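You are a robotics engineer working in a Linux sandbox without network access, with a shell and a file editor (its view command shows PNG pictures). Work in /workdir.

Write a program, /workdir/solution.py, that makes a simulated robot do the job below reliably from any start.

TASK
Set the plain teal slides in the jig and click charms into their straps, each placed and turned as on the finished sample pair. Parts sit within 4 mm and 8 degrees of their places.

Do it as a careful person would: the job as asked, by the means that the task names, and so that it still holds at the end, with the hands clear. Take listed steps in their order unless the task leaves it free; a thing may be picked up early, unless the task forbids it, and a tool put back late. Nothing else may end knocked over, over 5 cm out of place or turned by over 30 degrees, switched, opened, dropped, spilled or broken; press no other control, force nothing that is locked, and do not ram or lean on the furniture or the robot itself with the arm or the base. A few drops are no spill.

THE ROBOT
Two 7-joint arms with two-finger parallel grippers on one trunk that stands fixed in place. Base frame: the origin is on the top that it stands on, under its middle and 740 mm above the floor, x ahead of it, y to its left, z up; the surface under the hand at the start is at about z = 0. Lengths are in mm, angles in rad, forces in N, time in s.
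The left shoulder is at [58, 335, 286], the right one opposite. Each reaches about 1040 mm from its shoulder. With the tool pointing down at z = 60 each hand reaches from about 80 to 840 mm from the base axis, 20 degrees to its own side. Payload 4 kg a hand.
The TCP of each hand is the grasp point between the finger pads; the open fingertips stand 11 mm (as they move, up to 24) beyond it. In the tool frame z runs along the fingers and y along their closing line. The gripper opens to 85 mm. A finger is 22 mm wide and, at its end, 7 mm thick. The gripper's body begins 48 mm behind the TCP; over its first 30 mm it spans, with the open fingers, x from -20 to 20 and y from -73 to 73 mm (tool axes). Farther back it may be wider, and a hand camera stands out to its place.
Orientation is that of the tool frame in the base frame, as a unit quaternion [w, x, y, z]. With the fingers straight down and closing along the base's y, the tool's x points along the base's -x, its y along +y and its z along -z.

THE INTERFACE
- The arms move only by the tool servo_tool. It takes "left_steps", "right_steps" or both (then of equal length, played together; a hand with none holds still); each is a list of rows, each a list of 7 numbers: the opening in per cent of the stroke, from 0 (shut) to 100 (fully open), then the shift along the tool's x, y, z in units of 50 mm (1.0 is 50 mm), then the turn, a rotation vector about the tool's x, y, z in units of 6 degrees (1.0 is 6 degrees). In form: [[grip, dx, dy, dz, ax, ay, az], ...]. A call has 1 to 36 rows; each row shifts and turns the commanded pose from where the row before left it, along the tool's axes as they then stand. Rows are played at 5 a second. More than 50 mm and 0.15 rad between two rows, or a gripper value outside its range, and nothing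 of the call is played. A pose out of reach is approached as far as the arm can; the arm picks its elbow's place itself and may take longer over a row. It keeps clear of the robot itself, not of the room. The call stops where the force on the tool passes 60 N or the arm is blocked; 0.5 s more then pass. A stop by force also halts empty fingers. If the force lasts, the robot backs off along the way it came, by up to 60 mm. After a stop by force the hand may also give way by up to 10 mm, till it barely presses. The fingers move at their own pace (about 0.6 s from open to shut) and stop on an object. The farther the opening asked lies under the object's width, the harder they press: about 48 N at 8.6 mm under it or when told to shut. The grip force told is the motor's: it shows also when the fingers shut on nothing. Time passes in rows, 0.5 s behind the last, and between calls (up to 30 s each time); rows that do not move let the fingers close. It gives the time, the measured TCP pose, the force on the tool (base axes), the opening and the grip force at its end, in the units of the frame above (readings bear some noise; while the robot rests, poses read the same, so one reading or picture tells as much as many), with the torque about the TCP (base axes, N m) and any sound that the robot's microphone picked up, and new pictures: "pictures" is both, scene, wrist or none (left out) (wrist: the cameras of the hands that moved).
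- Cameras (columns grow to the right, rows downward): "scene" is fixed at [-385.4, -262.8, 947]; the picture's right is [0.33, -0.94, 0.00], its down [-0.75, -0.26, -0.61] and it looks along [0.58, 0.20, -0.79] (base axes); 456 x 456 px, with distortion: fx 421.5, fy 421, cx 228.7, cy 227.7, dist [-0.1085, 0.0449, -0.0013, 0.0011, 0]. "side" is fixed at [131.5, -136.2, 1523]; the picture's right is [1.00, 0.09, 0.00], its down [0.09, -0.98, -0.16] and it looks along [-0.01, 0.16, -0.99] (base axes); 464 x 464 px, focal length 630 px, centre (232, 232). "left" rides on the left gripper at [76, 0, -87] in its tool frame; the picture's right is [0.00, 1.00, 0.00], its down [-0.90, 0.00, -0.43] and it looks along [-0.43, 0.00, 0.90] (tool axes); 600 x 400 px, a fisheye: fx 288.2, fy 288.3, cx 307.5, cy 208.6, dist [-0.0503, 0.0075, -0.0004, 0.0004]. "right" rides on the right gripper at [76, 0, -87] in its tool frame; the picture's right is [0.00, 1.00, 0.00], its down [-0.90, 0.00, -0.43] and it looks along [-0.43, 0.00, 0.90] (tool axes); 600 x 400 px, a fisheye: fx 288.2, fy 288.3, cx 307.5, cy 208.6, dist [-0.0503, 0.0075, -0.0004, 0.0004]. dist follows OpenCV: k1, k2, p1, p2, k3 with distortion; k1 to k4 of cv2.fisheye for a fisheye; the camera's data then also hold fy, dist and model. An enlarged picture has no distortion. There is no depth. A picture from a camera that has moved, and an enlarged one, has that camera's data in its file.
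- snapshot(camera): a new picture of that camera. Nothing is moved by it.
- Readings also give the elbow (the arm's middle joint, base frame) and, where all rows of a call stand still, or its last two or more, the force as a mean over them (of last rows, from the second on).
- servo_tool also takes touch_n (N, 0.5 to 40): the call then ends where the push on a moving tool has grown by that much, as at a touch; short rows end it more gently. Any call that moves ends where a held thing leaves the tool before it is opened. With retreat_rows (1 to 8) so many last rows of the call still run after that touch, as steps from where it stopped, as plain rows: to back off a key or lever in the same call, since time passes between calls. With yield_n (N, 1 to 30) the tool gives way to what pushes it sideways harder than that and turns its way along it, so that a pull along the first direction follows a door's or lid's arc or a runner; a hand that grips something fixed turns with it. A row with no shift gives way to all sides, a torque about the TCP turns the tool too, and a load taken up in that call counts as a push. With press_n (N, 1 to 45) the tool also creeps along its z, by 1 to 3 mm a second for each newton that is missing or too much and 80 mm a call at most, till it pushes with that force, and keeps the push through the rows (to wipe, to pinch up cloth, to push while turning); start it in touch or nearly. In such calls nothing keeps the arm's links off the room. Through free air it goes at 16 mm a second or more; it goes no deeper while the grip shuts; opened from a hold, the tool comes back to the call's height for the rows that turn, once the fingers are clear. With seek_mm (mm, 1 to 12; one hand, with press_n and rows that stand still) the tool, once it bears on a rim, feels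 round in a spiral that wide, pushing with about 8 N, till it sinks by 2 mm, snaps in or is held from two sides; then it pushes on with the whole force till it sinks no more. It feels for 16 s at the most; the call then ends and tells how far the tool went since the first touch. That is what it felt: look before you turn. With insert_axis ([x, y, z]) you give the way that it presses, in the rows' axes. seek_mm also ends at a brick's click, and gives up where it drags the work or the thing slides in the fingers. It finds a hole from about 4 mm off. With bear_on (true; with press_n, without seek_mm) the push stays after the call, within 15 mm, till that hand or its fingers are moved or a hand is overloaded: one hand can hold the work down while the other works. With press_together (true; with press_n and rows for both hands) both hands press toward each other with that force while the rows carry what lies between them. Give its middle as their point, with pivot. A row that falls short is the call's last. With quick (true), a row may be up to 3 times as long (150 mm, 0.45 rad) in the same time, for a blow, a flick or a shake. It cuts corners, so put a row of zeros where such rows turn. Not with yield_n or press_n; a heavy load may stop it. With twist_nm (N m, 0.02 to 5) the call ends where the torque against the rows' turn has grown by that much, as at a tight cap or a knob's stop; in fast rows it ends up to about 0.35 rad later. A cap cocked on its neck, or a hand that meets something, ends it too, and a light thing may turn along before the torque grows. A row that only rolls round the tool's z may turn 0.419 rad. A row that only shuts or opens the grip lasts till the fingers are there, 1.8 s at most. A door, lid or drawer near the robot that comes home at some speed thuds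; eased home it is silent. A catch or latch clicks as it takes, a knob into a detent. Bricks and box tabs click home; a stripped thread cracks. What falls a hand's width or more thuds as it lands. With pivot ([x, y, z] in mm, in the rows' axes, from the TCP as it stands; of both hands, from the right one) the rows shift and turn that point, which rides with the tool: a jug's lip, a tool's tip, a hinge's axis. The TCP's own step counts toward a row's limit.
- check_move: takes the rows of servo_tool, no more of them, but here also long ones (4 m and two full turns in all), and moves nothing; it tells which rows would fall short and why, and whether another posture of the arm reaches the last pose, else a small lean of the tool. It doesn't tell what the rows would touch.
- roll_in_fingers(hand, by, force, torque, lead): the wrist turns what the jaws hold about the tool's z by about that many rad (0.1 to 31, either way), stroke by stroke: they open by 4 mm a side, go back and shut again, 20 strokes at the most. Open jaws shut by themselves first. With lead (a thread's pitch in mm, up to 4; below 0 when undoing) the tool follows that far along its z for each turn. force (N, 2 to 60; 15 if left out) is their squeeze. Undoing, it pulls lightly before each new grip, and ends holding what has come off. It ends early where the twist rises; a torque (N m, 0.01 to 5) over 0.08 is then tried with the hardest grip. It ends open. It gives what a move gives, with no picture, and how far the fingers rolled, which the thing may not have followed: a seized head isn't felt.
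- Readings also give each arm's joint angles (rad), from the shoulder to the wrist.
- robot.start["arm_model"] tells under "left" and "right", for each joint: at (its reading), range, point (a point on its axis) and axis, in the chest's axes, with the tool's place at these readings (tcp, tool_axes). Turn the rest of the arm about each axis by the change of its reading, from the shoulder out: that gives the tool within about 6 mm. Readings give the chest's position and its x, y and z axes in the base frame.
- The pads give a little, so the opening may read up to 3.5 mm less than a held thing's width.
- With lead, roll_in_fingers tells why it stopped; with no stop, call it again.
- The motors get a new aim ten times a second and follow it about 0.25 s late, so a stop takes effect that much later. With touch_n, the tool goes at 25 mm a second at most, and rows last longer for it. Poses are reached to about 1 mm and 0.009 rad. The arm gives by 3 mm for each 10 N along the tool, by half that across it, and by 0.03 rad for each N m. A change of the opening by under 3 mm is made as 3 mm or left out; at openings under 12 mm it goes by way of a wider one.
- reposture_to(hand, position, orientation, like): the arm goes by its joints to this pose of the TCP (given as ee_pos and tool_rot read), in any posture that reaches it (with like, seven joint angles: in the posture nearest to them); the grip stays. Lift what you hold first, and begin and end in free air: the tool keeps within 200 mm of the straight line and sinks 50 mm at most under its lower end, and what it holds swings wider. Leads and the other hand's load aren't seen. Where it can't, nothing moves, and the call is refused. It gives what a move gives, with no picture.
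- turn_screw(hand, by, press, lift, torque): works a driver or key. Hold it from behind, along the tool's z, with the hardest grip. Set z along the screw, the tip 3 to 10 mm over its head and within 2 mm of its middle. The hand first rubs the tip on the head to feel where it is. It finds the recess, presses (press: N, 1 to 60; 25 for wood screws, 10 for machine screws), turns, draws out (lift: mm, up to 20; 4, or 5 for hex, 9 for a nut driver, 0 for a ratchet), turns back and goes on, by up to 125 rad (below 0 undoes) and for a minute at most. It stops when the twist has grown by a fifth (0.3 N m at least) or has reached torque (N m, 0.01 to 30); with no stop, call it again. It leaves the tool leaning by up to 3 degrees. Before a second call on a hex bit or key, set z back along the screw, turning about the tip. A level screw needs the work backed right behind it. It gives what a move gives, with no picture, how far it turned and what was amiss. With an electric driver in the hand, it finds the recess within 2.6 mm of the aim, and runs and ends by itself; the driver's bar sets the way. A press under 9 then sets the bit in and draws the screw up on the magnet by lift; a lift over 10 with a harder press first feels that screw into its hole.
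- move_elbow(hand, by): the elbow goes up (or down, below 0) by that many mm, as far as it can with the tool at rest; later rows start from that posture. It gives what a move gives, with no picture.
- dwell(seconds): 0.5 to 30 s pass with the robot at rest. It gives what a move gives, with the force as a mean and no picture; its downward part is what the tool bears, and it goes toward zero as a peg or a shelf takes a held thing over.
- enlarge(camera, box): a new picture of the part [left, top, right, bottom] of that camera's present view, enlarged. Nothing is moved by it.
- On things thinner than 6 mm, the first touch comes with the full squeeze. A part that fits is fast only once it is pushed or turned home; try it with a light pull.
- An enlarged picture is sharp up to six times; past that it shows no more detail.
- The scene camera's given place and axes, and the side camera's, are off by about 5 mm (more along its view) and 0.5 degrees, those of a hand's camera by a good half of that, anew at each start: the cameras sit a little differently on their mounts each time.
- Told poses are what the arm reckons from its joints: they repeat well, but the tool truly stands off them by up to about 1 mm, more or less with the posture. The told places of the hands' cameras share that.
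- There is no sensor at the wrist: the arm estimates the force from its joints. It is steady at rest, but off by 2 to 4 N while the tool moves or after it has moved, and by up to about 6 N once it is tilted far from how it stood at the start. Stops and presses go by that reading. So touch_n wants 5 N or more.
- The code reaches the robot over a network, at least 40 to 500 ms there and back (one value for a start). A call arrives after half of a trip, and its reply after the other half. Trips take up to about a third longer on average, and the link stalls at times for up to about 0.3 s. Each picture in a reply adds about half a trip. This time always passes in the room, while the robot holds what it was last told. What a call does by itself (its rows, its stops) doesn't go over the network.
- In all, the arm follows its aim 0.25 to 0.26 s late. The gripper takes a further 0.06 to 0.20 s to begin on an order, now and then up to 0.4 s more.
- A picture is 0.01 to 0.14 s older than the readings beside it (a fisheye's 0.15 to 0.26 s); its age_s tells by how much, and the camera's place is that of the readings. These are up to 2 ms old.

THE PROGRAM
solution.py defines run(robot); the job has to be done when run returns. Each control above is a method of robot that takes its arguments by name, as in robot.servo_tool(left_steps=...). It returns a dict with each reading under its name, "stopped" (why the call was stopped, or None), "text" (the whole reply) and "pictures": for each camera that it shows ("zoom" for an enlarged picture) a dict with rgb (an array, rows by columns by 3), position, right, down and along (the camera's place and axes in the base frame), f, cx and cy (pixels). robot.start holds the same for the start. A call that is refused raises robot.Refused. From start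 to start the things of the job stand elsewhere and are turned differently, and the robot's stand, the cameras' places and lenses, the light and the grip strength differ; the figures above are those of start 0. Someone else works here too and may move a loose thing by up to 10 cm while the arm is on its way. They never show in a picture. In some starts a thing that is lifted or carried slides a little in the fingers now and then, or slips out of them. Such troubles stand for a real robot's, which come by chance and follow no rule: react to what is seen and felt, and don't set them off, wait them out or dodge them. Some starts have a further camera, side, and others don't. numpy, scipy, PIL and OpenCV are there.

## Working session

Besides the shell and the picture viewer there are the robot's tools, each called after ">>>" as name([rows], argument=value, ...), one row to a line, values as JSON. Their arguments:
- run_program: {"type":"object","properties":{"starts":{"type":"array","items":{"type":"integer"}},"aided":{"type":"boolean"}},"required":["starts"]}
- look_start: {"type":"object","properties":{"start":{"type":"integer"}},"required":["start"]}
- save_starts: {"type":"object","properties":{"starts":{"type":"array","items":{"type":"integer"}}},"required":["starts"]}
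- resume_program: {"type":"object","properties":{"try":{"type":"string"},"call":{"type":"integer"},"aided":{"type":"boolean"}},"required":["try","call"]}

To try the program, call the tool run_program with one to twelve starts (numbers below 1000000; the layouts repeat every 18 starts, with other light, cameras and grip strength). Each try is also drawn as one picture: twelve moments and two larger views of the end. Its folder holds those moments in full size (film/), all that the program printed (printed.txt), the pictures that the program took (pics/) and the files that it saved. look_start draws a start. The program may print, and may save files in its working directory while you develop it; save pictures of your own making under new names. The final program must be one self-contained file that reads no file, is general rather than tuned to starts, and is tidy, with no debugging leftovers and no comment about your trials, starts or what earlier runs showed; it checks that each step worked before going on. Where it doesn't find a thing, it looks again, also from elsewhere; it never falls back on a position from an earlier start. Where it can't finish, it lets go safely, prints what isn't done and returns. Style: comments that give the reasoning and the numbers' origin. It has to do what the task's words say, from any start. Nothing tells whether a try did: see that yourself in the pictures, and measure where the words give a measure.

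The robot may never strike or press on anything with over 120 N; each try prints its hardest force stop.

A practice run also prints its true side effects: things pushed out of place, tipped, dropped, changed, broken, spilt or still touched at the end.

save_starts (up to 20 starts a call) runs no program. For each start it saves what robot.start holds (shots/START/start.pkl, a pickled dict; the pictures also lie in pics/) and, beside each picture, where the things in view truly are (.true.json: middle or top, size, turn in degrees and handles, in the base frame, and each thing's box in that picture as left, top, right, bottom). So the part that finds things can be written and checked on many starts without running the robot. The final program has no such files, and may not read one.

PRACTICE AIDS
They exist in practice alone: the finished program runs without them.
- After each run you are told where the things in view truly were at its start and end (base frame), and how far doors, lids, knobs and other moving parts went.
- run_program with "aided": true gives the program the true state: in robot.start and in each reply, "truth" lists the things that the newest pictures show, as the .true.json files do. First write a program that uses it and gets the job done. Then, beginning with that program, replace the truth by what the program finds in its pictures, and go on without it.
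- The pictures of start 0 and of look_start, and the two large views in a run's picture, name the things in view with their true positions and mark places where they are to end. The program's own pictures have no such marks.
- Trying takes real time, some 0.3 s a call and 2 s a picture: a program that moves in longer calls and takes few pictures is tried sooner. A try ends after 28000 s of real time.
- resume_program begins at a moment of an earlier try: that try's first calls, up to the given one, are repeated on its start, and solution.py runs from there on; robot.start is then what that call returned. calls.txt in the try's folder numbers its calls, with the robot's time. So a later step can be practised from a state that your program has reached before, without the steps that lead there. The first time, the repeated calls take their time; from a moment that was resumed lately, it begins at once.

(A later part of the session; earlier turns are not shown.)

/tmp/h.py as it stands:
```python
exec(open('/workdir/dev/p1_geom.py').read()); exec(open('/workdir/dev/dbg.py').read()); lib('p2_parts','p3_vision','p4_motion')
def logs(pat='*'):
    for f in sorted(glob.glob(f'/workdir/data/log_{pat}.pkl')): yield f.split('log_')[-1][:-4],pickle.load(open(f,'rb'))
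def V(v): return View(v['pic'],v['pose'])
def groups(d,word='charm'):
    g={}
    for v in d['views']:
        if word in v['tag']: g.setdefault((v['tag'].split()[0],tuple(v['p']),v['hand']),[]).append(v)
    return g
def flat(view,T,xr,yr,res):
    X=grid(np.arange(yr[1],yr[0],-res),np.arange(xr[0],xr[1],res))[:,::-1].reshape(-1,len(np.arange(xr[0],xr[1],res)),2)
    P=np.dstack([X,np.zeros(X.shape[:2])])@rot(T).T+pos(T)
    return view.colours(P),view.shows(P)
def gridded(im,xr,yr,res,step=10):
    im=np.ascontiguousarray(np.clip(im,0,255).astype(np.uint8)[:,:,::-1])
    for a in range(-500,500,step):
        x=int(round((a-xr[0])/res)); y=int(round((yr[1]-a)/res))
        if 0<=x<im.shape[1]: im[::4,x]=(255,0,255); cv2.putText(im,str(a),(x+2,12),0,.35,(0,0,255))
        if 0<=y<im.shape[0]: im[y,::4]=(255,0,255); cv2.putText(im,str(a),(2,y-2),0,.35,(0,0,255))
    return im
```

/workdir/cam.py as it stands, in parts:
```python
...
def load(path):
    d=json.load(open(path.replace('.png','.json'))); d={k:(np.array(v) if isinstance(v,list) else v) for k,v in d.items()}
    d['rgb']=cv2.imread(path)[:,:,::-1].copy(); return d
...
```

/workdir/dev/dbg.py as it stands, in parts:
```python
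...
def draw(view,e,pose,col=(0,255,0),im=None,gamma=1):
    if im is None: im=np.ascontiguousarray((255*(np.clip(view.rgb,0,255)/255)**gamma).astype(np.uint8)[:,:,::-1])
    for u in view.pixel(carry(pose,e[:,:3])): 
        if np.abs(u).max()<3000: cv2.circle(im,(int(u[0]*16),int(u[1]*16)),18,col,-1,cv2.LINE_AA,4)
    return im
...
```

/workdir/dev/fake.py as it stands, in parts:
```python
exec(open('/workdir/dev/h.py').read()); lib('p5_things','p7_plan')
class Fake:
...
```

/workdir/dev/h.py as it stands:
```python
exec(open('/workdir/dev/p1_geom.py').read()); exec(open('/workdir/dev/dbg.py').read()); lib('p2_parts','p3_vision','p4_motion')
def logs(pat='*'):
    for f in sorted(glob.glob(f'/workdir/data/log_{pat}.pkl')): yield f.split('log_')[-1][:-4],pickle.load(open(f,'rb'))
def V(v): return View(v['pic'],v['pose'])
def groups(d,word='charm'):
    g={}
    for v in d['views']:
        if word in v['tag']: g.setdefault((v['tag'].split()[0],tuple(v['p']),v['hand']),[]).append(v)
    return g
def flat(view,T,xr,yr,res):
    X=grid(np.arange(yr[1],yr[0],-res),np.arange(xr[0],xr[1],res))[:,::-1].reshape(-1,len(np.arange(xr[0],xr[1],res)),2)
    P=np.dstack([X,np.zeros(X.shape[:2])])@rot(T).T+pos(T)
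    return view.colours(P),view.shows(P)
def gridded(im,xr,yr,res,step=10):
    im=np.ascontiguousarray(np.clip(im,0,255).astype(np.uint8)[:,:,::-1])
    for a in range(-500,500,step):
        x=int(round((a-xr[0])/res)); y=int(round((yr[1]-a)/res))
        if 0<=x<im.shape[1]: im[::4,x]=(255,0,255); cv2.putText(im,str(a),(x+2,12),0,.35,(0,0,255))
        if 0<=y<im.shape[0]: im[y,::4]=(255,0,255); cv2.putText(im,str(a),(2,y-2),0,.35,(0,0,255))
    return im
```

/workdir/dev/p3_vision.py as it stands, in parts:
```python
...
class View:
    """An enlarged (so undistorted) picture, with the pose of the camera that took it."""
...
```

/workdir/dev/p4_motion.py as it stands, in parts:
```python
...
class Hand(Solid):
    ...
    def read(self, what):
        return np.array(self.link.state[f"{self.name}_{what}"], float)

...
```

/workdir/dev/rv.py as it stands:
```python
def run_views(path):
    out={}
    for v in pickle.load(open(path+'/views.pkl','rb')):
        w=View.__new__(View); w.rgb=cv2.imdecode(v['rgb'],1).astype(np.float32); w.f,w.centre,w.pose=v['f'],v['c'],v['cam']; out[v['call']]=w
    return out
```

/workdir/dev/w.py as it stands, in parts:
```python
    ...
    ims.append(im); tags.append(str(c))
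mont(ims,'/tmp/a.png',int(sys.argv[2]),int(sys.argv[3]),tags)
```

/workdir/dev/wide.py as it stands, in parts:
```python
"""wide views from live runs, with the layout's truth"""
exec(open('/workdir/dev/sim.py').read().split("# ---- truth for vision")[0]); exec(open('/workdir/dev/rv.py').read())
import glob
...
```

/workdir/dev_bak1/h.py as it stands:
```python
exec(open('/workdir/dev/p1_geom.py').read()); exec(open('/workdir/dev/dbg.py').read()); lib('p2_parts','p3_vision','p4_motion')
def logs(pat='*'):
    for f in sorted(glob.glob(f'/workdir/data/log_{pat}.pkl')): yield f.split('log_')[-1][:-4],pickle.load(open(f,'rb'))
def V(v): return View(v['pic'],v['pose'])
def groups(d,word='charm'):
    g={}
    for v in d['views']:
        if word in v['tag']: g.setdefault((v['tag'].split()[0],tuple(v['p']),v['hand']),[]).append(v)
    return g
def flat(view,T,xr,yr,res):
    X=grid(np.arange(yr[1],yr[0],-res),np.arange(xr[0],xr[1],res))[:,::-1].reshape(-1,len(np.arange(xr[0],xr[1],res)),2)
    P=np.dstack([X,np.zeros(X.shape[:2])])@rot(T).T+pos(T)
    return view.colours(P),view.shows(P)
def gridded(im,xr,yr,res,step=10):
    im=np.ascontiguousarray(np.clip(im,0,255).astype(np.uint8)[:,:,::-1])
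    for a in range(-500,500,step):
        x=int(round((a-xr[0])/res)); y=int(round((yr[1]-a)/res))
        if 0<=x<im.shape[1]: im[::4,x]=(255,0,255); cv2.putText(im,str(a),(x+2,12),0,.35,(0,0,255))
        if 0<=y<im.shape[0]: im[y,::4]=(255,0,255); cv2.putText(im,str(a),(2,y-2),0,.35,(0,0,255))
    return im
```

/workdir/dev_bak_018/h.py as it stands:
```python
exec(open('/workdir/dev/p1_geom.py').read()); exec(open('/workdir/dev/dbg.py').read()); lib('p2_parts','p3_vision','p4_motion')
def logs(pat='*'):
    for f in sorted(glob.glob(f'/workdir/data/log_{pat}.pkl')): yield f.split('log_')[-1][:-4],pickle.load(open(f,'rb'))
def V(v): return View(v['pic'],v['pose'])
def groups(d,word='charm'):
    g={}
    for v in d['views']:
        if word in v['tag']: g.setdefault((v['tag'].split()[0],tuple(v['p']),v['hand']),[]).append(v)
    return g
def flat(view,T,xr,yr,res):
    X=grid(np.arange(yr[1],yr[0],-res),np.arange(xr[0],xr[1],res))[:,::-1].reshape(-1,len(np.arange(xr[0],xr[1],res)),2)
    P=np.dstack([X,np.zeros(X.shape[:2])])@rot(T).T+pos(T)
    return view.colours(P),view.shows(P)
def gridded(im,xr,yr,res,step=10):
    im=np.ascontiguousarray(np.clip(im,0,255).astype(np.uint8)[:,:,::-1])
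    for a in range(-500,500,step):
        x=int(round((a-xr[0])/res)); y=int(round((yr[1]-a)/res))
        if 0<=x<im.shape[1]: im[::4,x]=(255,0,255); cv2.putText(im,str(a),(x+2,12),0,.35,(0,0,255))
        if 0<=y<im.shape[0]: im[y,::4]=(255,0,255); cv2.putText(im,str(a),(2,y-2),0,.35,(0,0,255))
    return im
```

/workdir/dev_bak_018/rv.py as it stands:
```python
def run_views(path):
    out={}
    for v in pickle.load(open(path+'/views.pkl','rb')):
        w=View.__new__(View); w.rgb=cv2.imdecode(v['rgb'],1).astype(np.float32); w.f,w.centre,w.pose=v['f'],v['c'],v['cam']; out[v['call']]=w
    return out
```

>>> run_program(starts=[0,14,3,9], aided=true)

```text
start 0: the program ran to its end; ended at 823 s after 457 calls; force stops 0; side effects: charm left is still touched; picture: runs/027_start0/film.png
truly, at the start (base frame, mm): plain teal left-foot slide middle [387.0, 458.0, 30.0], turned 146.0 degrees; plain teal right-foot slide middle [234.0, 222.0, 30.0], turned -100.0 degrees; star charm middle [66.0, -211.0, 9.0], turned -134.0 degrees; heart charm middle [291.0, -288.0, 8.0], turned -41.0 degrees; fish charm middle [163.0, -286.0, 7.0], turned -37.0 degrees; flower charm middle [457.0, -95.0, 9.0], turned 46.0 degrees; flower charm middle [351.0, -90.0, 9.0], turned -42.0 degrees; star charm middle [247.0, -239.0, 9.0], turned -37.0 degrees; heart charm middle [155.0, -52.0, 11.0], turned -153.0 degrees; fish charm middle [190.0, -90.0, 7.0], turned -72.0 degrees; sample sign middle [584.0, -175.0, 46.0], turned -90.0 degrees; cloud charm middle [415.0, -186.0, 15.0], turned -150.0 degrees; sandal strap middle [485.0, -520.0, 35.0], turned -95.0 degrees; finished left-foot sample middle [575.0, 98.0, 38.0], turned -90.0 degrees;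 leaf charm middle [365.0, -135.0, 15.0], turned -75.0 degrees; left-foot massage sole middle [315.0, -445.0, 15.0], turned -92.0 degrees
truly, at the end (base frame, mm): plain teal left-foot slide middle [534.0, 329.0, 565.0], turned 91.0 degrees; plain teal right-foot slide middle [569.0, -483.0, 29.0], turned 167.0 degrees; star charm middle [66.0, -211.0, 9.0], turned -134.0 degrees; heart charm middle [291.0, -288.0, 8.0], turned -41.0 degrees; fish charm middle [163.0, -286.0, 7.0], turned -37.0 degrees; flower charm middle [457.0, -95.0, 9.0], turned 46.0 degrees; flower charm middle [351.0, -90.0, 9.0], turned -42.0 degrees; star charm middle [247.0, -239.0, 9.0], turned -37.0 degrees; heart charm middle [155.0, -52.0, 11.0], turned -153.0 degrees; fish charm middle [190.0, -90.0, 7.0], turned -72.0 degrees
 1 False [408.  472.8  -0. ] -127.3
 382   686 take left slide left -1.58 lean 0.0 width 70
 386   692 refit left slide [ 0.5 -0.  -0. ] [-0.  -0.  -0.5] 0.64 261 6
 389   701 shut 1.02 48.4 8.6
Setback: the fingers shut to 48.4 mm on the left slide.
 395   710 inspect left [408.4 472.8  -0. ] 170
 398   713 inspect left [412. 476.  30.] 141
 398   713 flat [414.6 478.6  -0. ] -127.9 [0.73, 0.45, 0.27, 0.27]
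 398   713 slide 1 False [414.6 478.6  -0. ] -127.89
 398   713 take left slide left -1.52 lean 10.0 width 70
 402   719 refit left slide [ 0.2 -0.1 -0. ] [-0.   0.  -0.5] 0.72 246 6
 405   728 shut 0.95 48.4 7.7
Setback: the fingers shut to 48.4 mm on the left slide.
 411   738 inspect left [414.8 478.5  -0. ] 170
 414   741 inspect left [412. 480.  30.] 141
 414   741 flat [414.6 477.6  -0. ] -128.5 [0.75, 0.34, 0.3, 0.24]
 414   741 slide 1 False [414.6 477.6  -0. ] -128.51
 414   741 take left slide left -2.03 lean 10.0 width 70
 418   748 refit left slide [ 0.9  0.  -0. ] [-0.   0.  -0.4] 0.73 245 6
 421   756 shut 0.3 48.4 8.0
Setback: the fingers shut to 48.4 mm on the left slide.
 427   766 inspect left [415.4 477.6  -0. ] 170
 430   768 inspect left [412. 476.  30.] 141
 430   768 flat [416.1 476.8  -0. ] -129.3 [0.75, 0.37, 0.29, 0.27]
 430   768 slide 1 False [416.1 476.8  -0. ] -129.32
 430   768 take left slide left -1.69 lean 10.0 width 70
 434   775 refit left slide [ 0.5 -0.3 -0. ] [-0.  -0.  -0.4] 0.71 245 6
 437   784 shut 0.79 48.4 7.3
Setback: the fingers shut to 48.4 mm on the left slide.
 443   793 inspect left [416.6 476.5  -0. ] 170
 446   796 inspect left [416. 480.  30.] 141
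 446   796 flat [416.4 474.9  -0. ] -129.9 [0.75, 0.36, 0.3, 0.29]
 446   796 slide 1 False [416.4 474.9  -0. ] -129.92
 446   796 take left slide left -1.6 lean 10.0 width 70
 450   804 refit left slide [-1.1 -1.1 -0. ] [ 0.  -0.  -0.2] 0.7 241 6
 453   813 shut 0.54 48.4 8.0
Setback: the fingers shut to 48.4 mm on the left slide.
Not done: the right slide is not in the jig; the left slide is not in the jig; the heart charm on the left slide is not clicked in; the heart charm on the right slide is not clicked in; the flower charm on the left slide is not clicked in; the flower charm on the right slide is not clicked in; the star charm on the left slide is not clicked in; the star charm on the right slide is not clicked in; the fish charm on the left slide is not clicked in; the fish charm on the right slide is not clicked in.
 457   822 real 1477 cpu 119

start 14: the program ran to its end; ended at 1000 s after 539 calls; force stops 0; side effects: charm left is still touched; picture: runs/027_start14/film.png
truly, at the start (base frame, mm): plain teal left-foot slide middle [258.0, 350.0, 30.0], turned 45.0 degrees; plain teal right-foot slide middle [249.0, 135.0, 30.0], turned -82.0 degrees; star charm middle [123.0, -259.0, 9.0], turned -46.0 degrees; heart charm middle [504.0, -257.0, 8.0], turned -115.0 degrees; fish charm middle [395.0, -189.0, 7.0], turned 159.0 degrees; flower charm middle [69.0, -64.0, 9.0], turned 20.0 degrees; flower charm middle [193.0, -360.0, 9.0], turned 5.0 degrees; star charm middle [380.0, -357.0, 9.0], turned 162.0 degrees; heart charm middle [124.0, -119.0, 11.0], turned -119.0 degrees; fish charm middle [315.0, -194.0, 9.0], turned -27.0 degrees; finished left-foot sample middle [575.0, -2.0, 38.0], turned -90.0 degrees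; finished right-foot sample middle [575.0, -108.0, 38.0], turned -90.0 degrees; cloud charm middle [415.0, -286.0, 15.0], turned -150.0 degrees; leaf charm middle [365.0, -235.0, 15.0], turned -75.0 degrees; charm rack middle [315.0, -260.0, 7.0], turned -90.0 degrees; sample sign middle [584.0, -275.0, 46.0], turned -90.0 degrees
truly, at the end (base frame, mm): plain teal left-foot slide middle [591.0, -296.0, 589.0], turned -36.0 degrees; plain teal right-foot slide middle [227.0, 135.0, 30.0], turned -77.0 degrees; star charm middle [123.0, -259.0, 9.0], turned -46.0 degrees; heart charm middle [504.0, -257.0, 8.0], turned -115.0 degrees; fish charm middle [395.0, -189.0, 7.0], turned 159.0 degrees; flower charm middle [69.0, -64.0, 9.0], turned 20.0 degrees; flower charm middle [193.0, -360.0, 9.0], turned 5.0 degrees; star charm middle [380.0, -357.0, 9.0], turned 162.0 degrees; heart charm middle [124.0, -119.0, 11.0], turned -119.0 degrees; fish charm middle [315.0, -194.0, 9.0], turned -27.0 degrees
 856 take left slide right -1.47 lean 0.0 width 70
 466   864 refit left slide [-0.2 -0.2  0. ] [ 0.  -0.   0.5] 0.7 240 6
 469   873 shut 0.85 48.0 9.7
Setback: the fingers shut to 48.0 mm on the left slide.
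 475   882 inspect right [ 593.  -433.8    0. ] 170
 478   885 inspect right [ 592. -436.   30.] 141
 478   885 flat [ 590.6 -440.    -0. ] 77.8 [0.79, 0.34, 0.32, 0.28]
 478   885 slide 1 False [ 590.6 -440.    -0. ] 77.79
 478   885 take left slide right -1.48 lean 10.0 width 70
 483   897 refit left slide [-0.2  1.7 -0. ] [0. 0. 0.] 0.7 241 6
 486   906 shut 0.69 48.4 11.5
Setback: the fingers shut to 48.4 mm on the left slide.
 492   915 inspect right [ 590.4 -438.3   -0. ] 170
 495   918 inspect right [ 592. -432.   30.] 141
 495   918 flat [ 589.3 -437.6   -0. ] 77.3 [0.77, 0.36, 0.31, 0.24]
 495   918 slide 1 False [ 589.3 -437.6   -0. ] 77.31
 495   918 take left slide right -1.7 lean 10.0 width 70
 500   928 refit left slide [ 0.7 -0.3  0. ] [ 0.  -0.   0.3] 0.62 250 6
 503   938 shut 0.41 48.0 10.8
Setback: the fingers shut to 48.0 mm on the left slide.
 509   946 inspect right [ 590.  -437.9   -0. ] 170
 512   950 inspect right [ 588. -448.   30.] 141
 512   950 flat [ 586.3 -452.1   -0. ] 77.2 [0.78, 0.32, 0.28, 0.26]
 512   950 slide 1 False [ 586.3 -452.1   -0. ] 77.16
 512   950 take left slide right -1.75 lean 10.0 width 70
 516   955 refit left slide [ 0.3 -0.4  0. ] [ 0.   0.  -0.1] 0.78 231 6
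 519   965 shut 0.62 48.0 7.7
Setback: the fingers shut to 48.0 mm on the left slide.
 525   974 inspect right [ 586.6 -452.5    0. ] 170
 528   977 inspect right [ 588. -448.   30.] 141
 528   977 flat [ 585.5 -451.5   -0. ] 76.7 [0.75, 0.34, 0.3, 0.26]
 528   977 slide 1 False [ 585.5 -451.5   -0. ] 76.72
 528   977 take left slide right -1.45 lean 10.0 width 70
 532   983 refit left slide [ 0.5 -0.4 -0. ] [ 0.   0.  -0.2] 0.76 237 6
 535   992 shut 0.37 48.8 9.2
Setback: the fingers shut to 48.8 mm on the left slide.
Not done: the right slide is not in the jig; the left slide is not in the jig; the heart charm on the right slide is not clicked in; the heart charm on the left slide is not clicked in; the flower charm on the right slide is not clicked in; the flower charm on the left slide is not clicked in; the star charm on the right slide is not clicked in; the star charm on the left slide is not clicked in; the fish charm on the right slide is not clicked in; the fish charm on the left slide is not clicked in.
 539  1000 real 1623 cpu 144

start 3: the program ran to its end; ended at 869 s after 561 calls; force stops 0; side effects: charm left is still touched; charm right is still touched; picture: runs/027_start3/film.png
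truly, at the start (base frame, mm): plain teal left-foot slide middle [345.0, 476.0, 30.0], turned -168.0 degrees; plain teal right-foot slide middle [325.0, 211.0, 30.0], turned 82.0 degrees; star charm middle [139.0, -255.0, 9.0], turned 39.0 degrees; heart charm middle [141.0, 4.0, 8.0], turned -39.0 degrees; fish charm middle [268.0, -88.0, 7.0], turned 31.0 degrees; flower charm middle [462.0, -244.0, 9.0], turned 136.0 degrees; flower charm middle [243.0, -253.0, 9.0], turned -118.0 degrees; star charm middle [412.0, -92.0, 10.0], turned -1.0 degrees; heart charm middle [475.0, -121.0, 11.0], turned 50.0 degrees; fish charm middle [87.0, -207.0, 7.0], turned 126.0 degrees; finished left-foot sample middle [575.0, 98.0, 38.0], turned -90.0 degrees; cloud charm middle [415.0, -186.0, 15.0], turned -150.0 degrees; sample sign middle [584.0, -175.0, 46.0], turned -90.0 degrees; finished right-foot sample middle [575.0, -8.0, 38.0], turned -90.0 degrees; leaf charm middle [365.0, -135.0, 15.0], turned -75.0 degrees; sandal strap middle [485.0, -520.0, 35.0], turned -95.0 degrees
truly, at the end (base frame, mm): plain teal left-foot slide middle [571.0, 292.0, 584.0], turned -175.0 degrees; plain teal right-foot slide middle [535.0, -329.0, 568.0], turned 90.0 degrees; star charm middle [139.0, -255.0, 9.0], turned 39.0 degrees; heart charm middle [141.0, 4.0, 8.0], turned -39.0 degrees; fish charm middle [268.0, -88.0, 7.0], turned 31.0 degrees; flower charm middle [462.0, -244.0, 9.0], turned 136.0 degrees; flower charm middle [243.0, -253.0, 9.0], turned -118.0 degrees; star charm middle [412.0, -92.0, 10.0], turned -1.0 degrees; heart charm middle [475.0, -121.0, 11.0], turned 50.0 degrees; fish charm middle [87.0, -207.0, 7.0], turned 126.0 degrees
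lide [-0.9  0.2 -0. ] [0.  0.  0.2] 0.63 241 6
 489   760 shut 0.66 48.3 7.5
Setback: the fingers shut to 48.3 mm on the left slide.
 495   767 inspect left [342.5 518.1  -0. ] 170
 498   769 inspect left [344. 524.  30.] 141
 498   769 flat [343.2 526.2  -0. ] -81.1 [0.83, 0.29, 0.27, 0.22]
 498   769 slide 1 False [343.2 526.2  -0. ] -81.12
 498   769 take left slide left -1.76 lean 0.0 width 70
 502   774 refit left slide [-0.2 -1.  -0. ] [0.  0.  0.2] 0.68 241 6
 505   782 shut 0.33 48.3 7.9
Setback: the fingers shut to 48.3 mm on the left slide.
 511   790 inspect left [343.1 525.3  -0. ] 170
 514   792 inspect left [344. 532.  30.] 141
 514   792 flat [343.2 533.5  -0. ] -81.5 [0.83, 0.37, 0.3, 0.28]
 514   792 slide 1 False [343.2 533.5  -0. ] -81.54
 514   792 take left slide left -1.79 lean 10.0 width 70
 518   796 refit left slide [-0.2 -1.  -0. ] [0.  0.  0.1] 0.62 241 6
 521   804 shut 0.4 48.0 8.5
Setback: the fingers shut to 48.0 mm on the left slide.
 527   812 inspect left [343.1 532.5  -0. ] 170
 530   814 inspect left [344. 532.  30.] 141
 530   814 flat [344.5 532.8  -0. ] -81.8 [0.82, 0.39, 0.29, 0.28]
 530   814 slide 1 False [344.5 532.8  -0. ] -81.79
 530   814 take left slide left -1.87 lean 10.0 width 70
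 535   826 refit left slide [-1.1  1.7  0. ] [ 0.   0.  -0.1] 0.69 250 6
 538   834 shut 0.64 48.3 8.3
Setback: the fingers shut to 48.3 mm on the left slide.
 545   844 inspect left [343.4 534.5   0. ] 170
 548   846 inspect left [344. 532.  30.] 141
 548   846 flat [344.3 533.2  -0. ] -82.1 [0.79, 0.35, 0.28, 0.27]
 548   846 slide 1 False [344.3 533.2  -0. ] -82.1
 548   846 take left slide left -2.14 lean 0.0 width 70
 552   851 refit left slide [-0.7  0.6 -0. ] [-0.  -0.  -0.3] 0.73 262 6
 555   859 shut 0.13 48.3 7.8
Setback: the fingers shut to 48.3 mm on the left slide.
 559   865   > servo_tool stopped in row 4 (left hand): the held thing left the tool; the commanded pose is now the measured one []
Not done: the right slide is not in the jig; the left slide is not in the jig; the heart charm on the left slide is not clicked in; the heart charm on the right slide is not clicked in; the flower charm on the left slide is not clicked in; the flower charm on the right slide is not clicked in; the star charm on the left slide is not clicked in; the star charm on the right slide is not clicked in; the fish charm on the left slide is not clicked in; the fish charm on the right slide is not clicked in.
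 561   869 real 1686 cpu 160

start 9: the program ran to its end; ended at 862 s after 477 calls; force stops 1, the hardest at 60 N; side effects: sample sign was pushed out of place; charm left is still touched; picture: runs/027_start9/film.png
truly, at the start (base frame, mm): plain teal left-foot slide middle [273.0, 442.0, 30.0], turned -65.0 degrees; plain teal right-foot slide middle [271.0, 238.0, 30.0], turned 83.0 degrees; star charm middle [118.0, 15.0, 9.0], turned 137.0 degrees; heart charm middle [362.0, -85.0, 6.0], turned -71.0 degrees; fish charm middle [107.0, -223.0, 7.0], turned -178.0 degrees; flower charm middle [348.0, -275.0, 9.0], turned -176.0 degrees; flower charm middle [242.0, -299.0, 9.0], turned 18.0 degrees; star charm middle [498.0, -120.0, 9.0], turned 107.0 degrees; heart charm middle [216.0, -90.0, 8.0], turned 159.0 degrees; fish charm middle [150.0, -114.0, 7.0], turned 176.0 degrees; sample sign middle [584.0, -175.0, 46.0], turned -90.0 degrees; cloud charm middle [415.0, -186.0, 15.0], turned -150.0 degrees; finished left-foot sample middle [575.0, 98.0, 38.0], turned -90.0 degrees; leaf charm middle [365.0, -135.0, 15.0], turned -75.0 degrees; charm rack middle [315.0, -160.0, 7.0], turned -90.0 degrees; finished right-foot sample middle [575.0, -8.0, 38.0], turned -90.0 degrees
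truly, at the end (base frame, mm): plain teal left-foot slide middle [584.0, 326.0, 548.0], turned -89.0 degrees; plain teal right-foot slide middle [692.0, -293.0, 30.0], turned 99.0 degrees; star charm middle [118.0, 15.0, 9.0], turned 137.0 degrees; heart charm middle [362.0, -85.0, 6.0], turned -71.0 degrees; fish charm middle [107.0, -223.0, 7.0], turned -178.0 degrees; flower charm middle [348.0, -275.0, 9.0], turned -176.0 degrees; flower charm middle [242.0, -299.0, 9.0], turned 18.0 degrees; star charm middle [498.0, -120.0, 9.0], turned 107.0 degrees; heart charm middle [216.0, -90.0, 8.0], turned 159.0 degrees; fish charm middle [150.0, -114.0, 7.0], turned 176.0 degrees
2, 0.26]
 402   714 slide 1 False [301.8 466.9  -0. ] 19.51
 402   714 take left slide left -2.25 lean 10.0 width 70
 406   721 refit left slide [ 0.5  0.5 -0. ] [0.  0.  0.1] 0.57 262 6
 409   730 shut 1.16 48.5 7.8
Setback: the fingers shut to 48.5 mm on the left slide.
 415   741 inspect left [302.2 467.4  -0. ] 170
 418   743 inspect left [308. 472.  30.] 141
 418   743 flat [303.2 469.5  -0. ] 18.4 [0.75, 0.39, 0.25, 0.25]
 418   743 slide 1 False [303.2 469.5  -0. ] 18.44
 418   743 take left slide left -2.27 lean 10.0 width 70
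 422   751 refit left slide [ 0.1  0.7 -0. ] [0.  0.  0.1] 0.56 262 6
 425   760 shut 0.97 48.5 8.6
Setback: the fingers shut to 48.5 mm on the left slide.
 431   770 inspect left [303.4 470.2  -0. ] 170
 434   773 inspect left [304. 472.  30.] 141
 434   773 flat [303.8 471.6  -0. ] 17.7 [0.76, 0.37, 0.28, 0.27]
 434   773 slide 1 False [303.8 471.6  -0. ] 17.69
 434   773 take left slide left -2.35 lean 20.0 width 70
 438   780 refit left slide [-0.   0.5  0. ] [ 0. -0.  0.] 0.62 239 6
 441   790 shut 0.29 47.7 7.4
Setback: the fingers shut to 47.7 mm on the left slide.
 447   801 inspect left [303.7 472.1  -0. ] 170
 450   804 inspect left [312. 476.  30.] 141
 450   804 flat [311.  475.5  -0. ] 17.4 [0.77, 0.4, 0.3, 0.25]
 450   804 slide 1 False [311.  475.5  -0. ] 17.44
 450   804 take left slide left -2.48 lean 10.0 width 70
 454   812 refit left slide [-0.1  1.1 -0. ] [ 0.   0.  -0.2] 0.67 245 6
 457   822 shut 0.51 48.1 7.4
Setback: the fingers shut to 48.1 mm on the left slide.
 463   832 inspect left [310.9 476.6  -0. ] 170
 466   836 inspect left [316. 480.  30.] 141
 466   836 flat [311.9 478.   -0. ] 16.6 [0.76, 0.38, 0.31, 0.27]
 466   836 slide 1 False [311.9 478.   -0. ] 16.61
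 466   836 take left slide left -2.13 lean 20.0 width 70
 470   844 refit left slide [ 0.5  0.9 -0. ] [ 0. -0.  0.] 0.57 239 6
 473   853 shut 0.63 47.7 6.6
Setback: the fingers shut to 47.7 mm on the left slide.
Not done: the right slide is not in the jig; the left slide is not in the jig; the heart charm on the left slide is not clicked in; the heart charm on the right slide is not clicked in; the flower charm on the left slide is not clicked in; the flower charm on the right slide is not clicked in; the star charm on the left slide is not clicked in; the star charm on the right slide is not clicked in; the fish charm on the left slide is not clicked in; the fish charm on the right slide is not clicked in.
 477   862 real 1563 cpu 130
```

View /workdir/runs/027_start9/film.png

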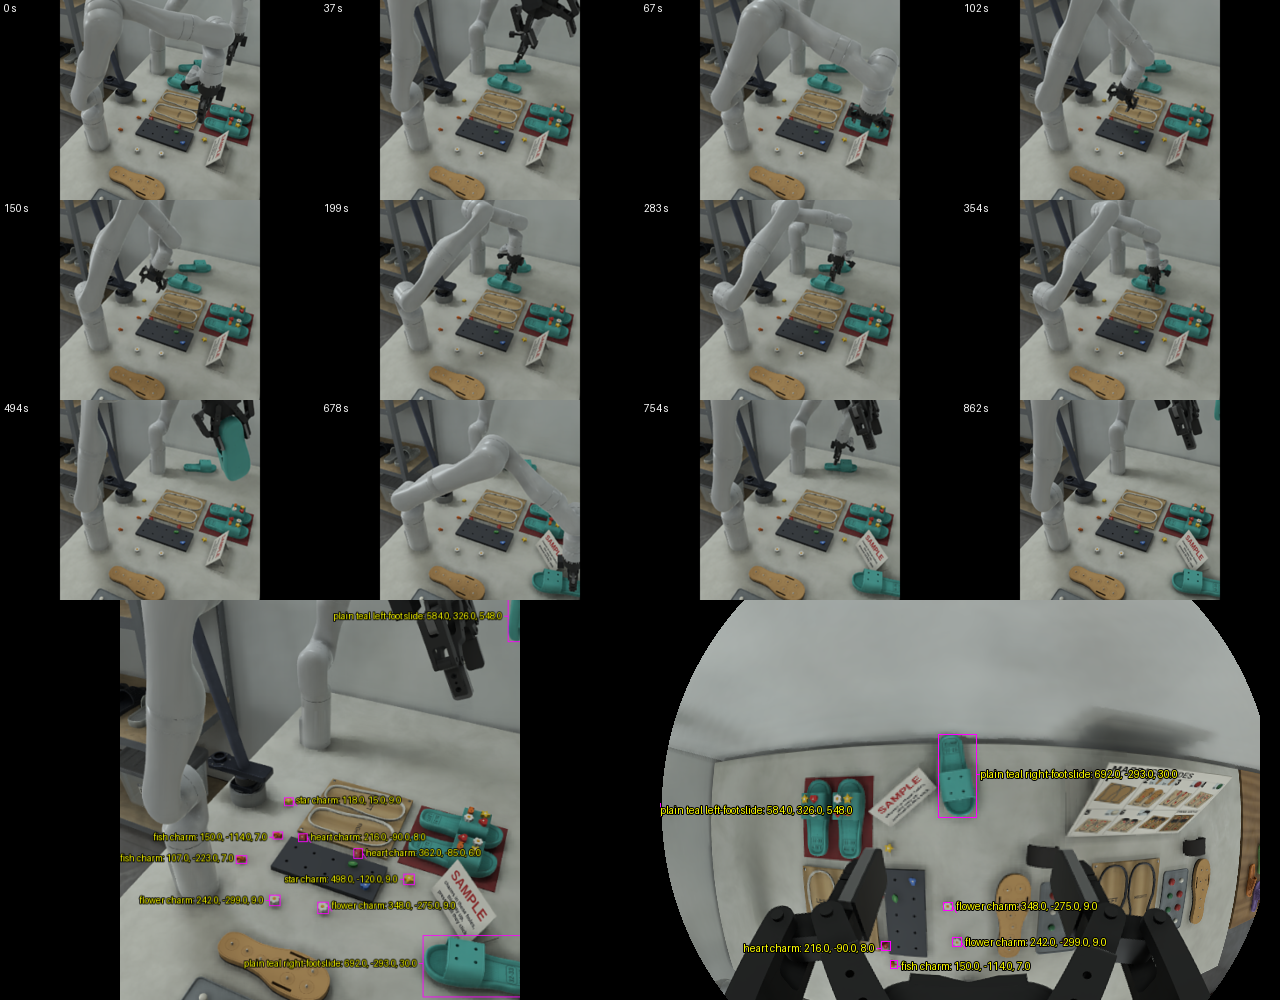

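```bash
cd /workdir; cat /tmp/sims_a.txt | cut -c1-200; grep -n "take\|shut\|  >\|refit\|Setback" runs/027_start9/printed.txt | head -50 | cut -c1-200
```

```text
NOWAY left q [ 1.52  0.73  0.13  2.06 -0.87 -0.4   0.16] to [ 1.55  0.83  0.    1.85 -1.54 -0.65  0.67] [ 253. -208.   71.] [ 260. -228.   67.] clear [16. 16.] [16. 16.]
 256   473 plan: relocate
 313   585 plan: relocate
 333   623 plan: relocate
NOWAY left q [ 1.43  0.94  0.16  1.21  0.2   1.18 -2.11] to [ 1.62  0.91  0.    1.61  1.01  0.98 -2.36] [ 273. -185.   74.] [ 255. -185.   70.] clear [16. 16.] [12.63 16.  ]
#### layout 0 seed 0: clock 754 calls 408 cpu 97 {'check': 31, 'servo': 647, 'elbow': 39, 'look': 37}
#### layout 2 seed 0: clock 632 calls 340 cpu 85 {'check': 26, 'servo': 552, 'look': 30, 'elbow': 23}
NOWAY left q [ 1.37  0.69 -0.05  1.4   0.04  1.06  1.66] to [ 1.25  0.77  0.    1.37 -0.36  1.14  0.44] [ 153. -203.  146.] [ 131. -199.  128.] clear [14.38 16.  ] [15.98 16.  ]
 230   436 plan: relocate
NOWAY left q [ 1.53  0.66  0.01  2.03 -1.4  -0.59 -2.65] to [ 0.    0.25  0.    0.6  -0.    1.8  -2.  ] [ 253. -193.  115.] [546. 328. 628.] clear [16. 16.] [16. 16.]
 307   574 plan: relocate
#### layout 3 seed 0: clock 696 calls 369 cpu 85 {'check': 29, 'servo': 604, 'elbow': 31, 'look': 32}
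 289   536 plan: relocate
#### layout 4 seed 0: clock 675 calls 363 cpu 92 {'check': 29, 'servo': 586, 'elbow': 30, 'look': 31}
NOWAY right q [ 0.06  0.12  0.1   0.96 -0.01  1.68 -0.1 ] to [-0.57  0.21  0.    2.26 -0.08  1.01 -0.41] [ 502. -340.  564.] [ 224. -409.  159.] clear [16.   13.56] [16. 16.]
 201   380 plan: relocate
 283   528 plan: relocate
 324   601 plan: relocate
#### layout 5 seed 0: clock 704 calls 380 cpu 75 {'check': 31, 'servo': 615, 'look': 34, 'elbow': 25}
NOWAY left q [ 1.07  0.67 -0.32  1.62 -0.16  0.7   1.36] to [ 1.26  0.86  0.    1.18 -0.35  1.24  0.4 ] [ 129. -215.  128.] [ 135. -242.  131.] clear [16. 16.] [16. 16.]
 115   231 plan: relocate
 172   341 plan: relocate
 355   667 plan: relocate
#### layout 6 seed 0: clock 814 calls 427 cpu 121 {'check': 34, 'servo': 706, 'elbow': 39, 'look': 35}
     24 Setback: no hand reaches the right slide.
NOWAY right q [ 0.73  0.19  1.03  0.84 -0.31  1.73  2.08] to [ 1.64  0.75 -0.    1.62  0.    0.77 -0.35] [ 524. -307.  604.] [ 23. 174.  60.] clear [16.   11.39] [16. 16.]
NOWAY right q [ 1.73  0.65  0.31  1.74 -0.22  0.8   0.34] to [ 1.64  0.75 -0.    1.62  0.    0.77 -0.35] [ 87. 135.  90.] [ 23. 174.  60.] clear [16.   11.39] [16. 16.]
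NOWAY right q [1.9  0.7  0.42 1.87 0.62 0.89 0.74] to [1.62 0.81 0.   1.93 1.11 0.9  0.51] [245.  65. 130.] [256.  82.  67.] clear [16. 16.] [ 5.47 16.  ]
     36 Setback: no hand reaches the right slide.
Not done: the right slide is not in the jig; the heart charm on the right slide is not clicked in; the flower charm on the right slide is not clicked in; the star charm on the right slide is not click
#### layout 7 seed 0: clock 403 calls 213 cpu 80 {'check': 20, 'servo': 351, 'look': 20, 'elbow': 11}
NOWAY left q [ 0.46  0.28  0.91  0.62 -0.41  1.84 -1.33] to [ 1.45  0.73  0.    1.94 -1.71 -0.72 -2.91] [546. 329. 628.] [ 320. -147.  101.] clear [16. 16.] [16. 16.]
 291   556 plan: relocate
#### layout 8 seed 0: clock 671 calls 352 cpu 78 {'check': 28, 'servo': 591, 'elbow': 22, 'look': 31}
 111   216 plan: relocate
 151   287 plan: relocate
 313   575 plan: relocate
#### layout 9 seed 0: clock 693 calls 373 cpu 103 {'check': 29, 'servo': 598, 'elbow': 32, 'look': 34}
NOWAY left q [ 1.17  0.71 -0.1   1.51 -0.35  0.8   1.71] to [ 1.27  1.13  0.    0.55 -0.16  1.77  0.96] [ 157. -241.  125.] [ 192. -257.  140.] clear [16. 16.] [16. 16.]
NOWAY left q [ 0.22  0.25  0.41  0.61 -0.18  1.81  2.07] to [ 1.58  0.75  0.    1.89 -1.63 -0.66  0.02] [546. 328. 628.] [ 244. -217.  101.] clear [16. 16.] [16. 16.]
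NOWAY left q [ 1.38  0.83 -0.06  1.42  0.06  0.89  1.56] to [ 0.94  0.67 -0.    1.52  0.    0.96  1.15] [ 146. -218.   65.] [363. -90. 126.] clear [ 9.83 16.  ] [16. 16.]
 228   436 plan: relocate
 302   582 plan: relocate
#### layout 10 seed 0: clock 693 calls 361 cpu 78 {'check': 28, 'servo': 600, 'reposture': 7, 'look': 32, 'elbow': 25}
NOWAY left q [ 0.31  1.07  0.33  1.21 -0.48  1.84 -2.47] to [ 0.12  1.26  0.    1.06 -0.4   1.95 -2.86] [422. 184. 107.] [412. 173.  84.] clear [16. 16.] [16.  14.1]
NOWAY left q [ 0.33  1.05  0.37  1.22 -0.48  1.82 -2.53] to [ 0.12  1.26  0.    1.06 -0.4   1.95 -2.86] [425. 189. 107.] [412. 173.  84.] clear [16. 16.] [16.  14.1]
NOWAY left q [ 0.34  1.06  0.38  1.22 -0.48  1.82 -2.53] to [ 0.12  1.26  0.    1.06 -0.4   1.95 -2.86] [425. 188. 107.] [412. 173.  84.] clear [16. 16.] [16.  14.1]
Setback: the left hand finds no way.
 270   509 plan: relocate
 291   556 plan: relocate
NOWAY right q [ 0.28  0.34  0.63  1.68 -0.08  1.51  3.  ] to [-0.24  0.49  0.    1.95  0.09  1.04  2.78] [ 365. -407.  271.] [ 343. -423.  125.] clear [16. 16.] [16. 16.]
NOWAY right q [ 0.39  0.49  0.55  1.89 -0.22  1.03  2.8 ] to [-0.24  0.49  0.    1.95  0.09  1.04  2.78] [ 415. -343.  145.] [ 343. -423.  125.] clear [16. 16.] [16. 16.]
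NOWAY right q [ 0.39  0.49  0.55  1.89 -0.22  1.03  2.81] to [-0.24  0.49  0.    1.95  0.09  1.04  2.78] [ 415. -343.  145.] [ 343. -423.  125.] clear [16. 16.] [16. 16.]
NOWAY right q [ 0.39  0.49  0.56  1.89 -0.22  1.03  2.81] to [-0.24  0.49  0.    1.95  0.09  1.04  2.78] [ 415. -343.  145.] [ 343. -423.  125.] clear [16. 16.] [16. 16.]
 326   612 plan: relocate
NOWAY left q [ 1.55  0.76 -0.03  1.94 -1.48 -0.65 -2.49] to [ 0.    0.25  0.    0.6  -0.    1.8  -2.  ] [ 241. -214.   89.] [546. 329. 628.] clear [12.19 16.  ] [16. 16.]
#### layout 11 seed 0: clock 867 calls 460 cpu 112 {'check': 38, 'servo': 743, 'look': 36, 'elbow': 51}
 119   248 plan: relocate
 171   347 plan: relocate
NOWAY left q [ 1.82  0.64  0.43  1.45  0.58  1.14 -1.69] to [ 1.59  0.82  0.    1.57  0.96  1.04 -2.22] [ 273. -178.  260.] [ 270. -193.  126.] clear [16. 16.] [11.36 16.  ]
NOWAY left q [ 0.43  0.09  0.4   0.98 -0.07  1.63  0.61] to [ 1.53  0.76 -0.    1.55  0.    0.82  1.  ] [506. 283. 579.] [  79. -192.   67.] clear [16.    9.39] [16. 16.]
NOWAY left q [ 1.39  0.79 -0.23  1.55  0.22  0.83  0.82] to [ 1.02  0.61 -0.    1.63 -0.    0.9   0.55] [  79. -192.   65.] [312. -87. 126.] clear [ 9.39 16.  ] [16. 16.]
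Setback: the fingers find no room round the star charm.
#### layout 12 seed 0: clock 772 calls 398 cpu 169 {'check': 33, 'servo': 686, 'look': 34, 'elbow': 19}
 113   220 plan: relocate
 166   322 plan: relocate
 228   433 plan: relocate
#### layout 13 seed 0: clock 753 calls 399 cpu 152 {'check': 31, 'servo': 660, 'elbow': 28, 'look': 34}
NOWAY left q [ 1.07  0.94 -0.23  1.03 -0.16  1.04  0.98] to [ 1.32  0.78 -0.    1.35 -0.13  0.69  2.43] [ 229. -323.  126.] [ 199. -321.  131.] clear [16.   14.86] [16. 16.]
NOWAY left q [ 1.57  0.77 -0.03  1.89 -1.59 -0.69 -2.44] to [ 0.    0.25  0.    0.6  -0.    1.8  -2.  ] [ 240. -217.   89.] [546. 329. 628.] clear [15.46 16.  ] [16. 16.]
 148   293 plan: relocate
NOWAY left q [ 0.44  0.28  0.88  0.62 -0.4   1.83 -0.84] to [ 1.56  0.87  0.    1.99 -1.19 -1.06 -2.31] [546. 329. 628.] [ 312. -217.  136.] clear [16. 16.] [16. 16.]
 316   606 plan: relocate
#### layout 14 seed 0: clock 701 calls 371 cpu 91 {'check': 29, 'servo': 602, 'reposture': 7, 'look': 32, 'elbow': 31}
NOWAY right q [-0.44  0.38 -0.49  1.39 -0.07  1.31  1.74] to [-0.14  0.52  0.    1.59 -0.39  1.12  1.76] [ 538. -304.  333.] [ 534. -292.  200.] clear [16. 16.] [16. 16.]
 293   554 plan: relocate
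#### layout 15 seed 0: clock 692 calls 366 cpu 77 {'check': 29, 'servo': 608, 'elbow': 23, 'look': 32}
NOWAY left q [ 1.27  0.69 -0.31  1.45  0.22  1.04  1.45] to [ 1.3   0.73  0.    1.45 -0.38  1.09  0.41] [ 121. -193.  146.] [  98. -188.  128.] clear [16.   15.94] [16. 16.]
NOWAY right q [-0.09  0.07 -0.06  1.19  0.02  1.49  0.11] to [-0.27  0.44 -0.    2.31  0.    0.39  0.67] [ 507. -344.  517.] [ 347. -409.   67.] clear [16.    4.77] [16. 16.]
NOWAY left q [ 0.16  0.13  0.24  0.89 -0.17  1.61 -0.4 ] to [ 1.42  0.77  0.    1.83 -1.61 -0.62 -0.68] [536. 303. 603.] [ 325. -218.  102.] clear [16. 16.] [16. 16.]
#### layout 16 seed 0: clock 645 calls 348 cpu 72 {'check': 28, 'servo': 570, 'elbow': 18, 'look': 30}
 211   392 plan: relocate
 294   560 plan: relocate
 313   595 plan: relocate
 333   636 plan: relocate
 354   677 plan: relocate
 375   720 plan: relocate
#### layout 17 seed 0: clock 860 calls 450 cpu 76 {'check': 35, 'servo': 746, 'look': 39, 'elbow': 40}
37: 105   176 take right slide right -1.14 lean 0.0 width 70
38: 111   199 refit right slide [1.9 0.5 0. ] [-0.   0.  -0.3] 0.57 263 6
39: 114   208 shut 0.86 48.5 8.5
40:Setback: the fingers shut to 48.5 mm on the right slide.
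45: 123   220 take right slide right -1.41 lean 0.0 width 70
46: 127   226 refit right slide [-0.3 -0.1  0. ] [-0.   0.  -0.2] 0.56 263 6
47: 130   236 shut 0.34 47.4 6.7
48:Setback: the fingers shut to 47.4 mm on the right slide.
53: 139   246 take right slide right -1.24 lean 0.0 width 70
54: 143   252 refit right slide [-0.1  0.3  0. ] [-0.   0.  -0.2] 0.58 263 6
55: 146   262 shut 0.67 48.5 8.4
56:Setback: the fingers shut to 48.5 mm on the right slide.
61: 155   274 take right slide right -1.49 lean 0.0 width 70
62: 160   284 refit right slide [-2.9 -0.1 -0. ] [ 0. -0. -0.] 0.67 241 6
63: 163   294 shut 0.71 48.5 8.5
64:Setback: the fingers shut to 48.5 mm on the right slide.
69: 172   307 take right slide right -1.56 lean 10.0 width 70
70: 176   313 refit right slide [-1.2 -0.2 -0. ] [-0.  -0.  -0.2] 0.71 241 6
71: 179   323 shut 0.77 48.5 8.6
72:Setback: the fingers shut to 48.5 mm on the right slide.
77: 188   335 take right slide right -1.39 lean 10.0 width 70
78: 193   343 refit right slide [-1.8  0.2 -0. ] [-0.  -0.  -0.3] 0.71 241 6
79: 196   352 shut 1.21 48.5 8.1
80:Setback: the fingers shut to 48.5 mm on the right slide.
81: 198   356   > servo_tool stopped in row 4 (right hand): the held thing left the tool; the commanded pose is now the measured one []
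82: 198   356 take left slide left -2.53 lean 20.0 width 70
83: 204   369 refit left slide [-0.1  0.8  0. ] [ 0.  -0.   0.2] 0.6 239 6
84: 207   379 shut 1.66 47.7 7.4
85:Setback: the fingers shut to 47.7 mm on the left slide.
90: 218   398 take left slide left -2.65 lean 20.0 width 70
91: 222   407 refit left slide [-0.4  1.4 -0. ] [ 0.  -0.  -0.3] 0.59 241 6
92: 225   417 shut 1.28 48.1 6.9
93:Setback: the fingers shut to 48.1 mm on the left slide.
98: 234   431 take left slide left -2.88 lean 20.0 width 70
99: 238   440 refit left slide [-0.1  1.3 -0. ] [ 0.  -0.  -0.2] 0.65 239 6
100: 241   449 shut 0.6 48.5 7.2
101:Setback: the fingers shut to 48.5 mm on the left slide.
106: 250   464 take left slide left -2.69 lean 20.0 width 70
107: 254   473 refit left slide [-0.9  1.4 -0. ] [ 0.  -0.  -0.2] 0.62 240 6
108: 257   482 shut 0.93 47.7 6.8
109:Setback: the fingers shut to 47.7 mm on the left slide.
114: 266   497 take left slide left -3.38 lean 10.0 width 70
115: 270   506 refit left slide [-0.7  1.4 -0. ] [ 0.   0.  -0.1] 0.54 262 6
116: 273   515 shut 0.52 48.5 8.2
117:Setback: the fingers shut to 48.5 mm on the left slide.
122: 282   528 take left slide left -3.5 lean 10.0 width 70
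123: 286   536 refit left slide [-0.1  0.6 -0. ] [0.  0.  0.1] 0.64 247 6
124: 289   545 shut 0.54 47.7 6.9
125:Setback: the fingers shut to 47.7 mm on the left slide.
151: 316   586   > servo_tool None ['heard: thud']
```

```bash
cd /workdir && cat > /tmp/t4.py <<'E'
exec(open('/workdir/dev/h.py').read()); exec(open('/workdir/dev/rv.py').read())
d=pickle.load(open(sys.argv[1]+'/views.pkl','rb')); want=list(map(int,sys.argv[2:])); ims=[]
for c in want:
    vs=[v for v in d if v['call']==c]; v=vs[0]
    w=View.__new__(View); w.rgb=cv2.imdecode(v['rgb'],1).astype(np.float32); w.f,w.centre,w.pose=v['f'],v['c'],v['cam']
    im=np.ascontiguousarray(w.rgb.astype(np.uint8)[:,:,::-1])
    for v,col in zip([v for v in vs if v['e'] is not None],[(255,0,255),(0,0,255),(255,0,0)]): im=draw(w,v['e'],v['pose'],col,im)
    s=760/max(im.shape[:2]); im=cv2.resize(im,None,fx=s,fy=s); o=np.zeros((760,760,3),np.uint8); o[:im.shape[0],:im.shape[1]]=im[:760,:760]; cv2.putText(o,str(c),(5,25),0,.8,(0,255,255),2); ims.append(o)
while len(ims)%2: ims.append(0*ims[0])
cv2.imwrite('/tmp/a.png',np.vstack([np.hstack(ims[i:i+2]) for i in range(0,len(ims),2)]))
E
python /tmp/t4.py runs/027_start9 111 160 204 270
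```

```text
(no output)
```

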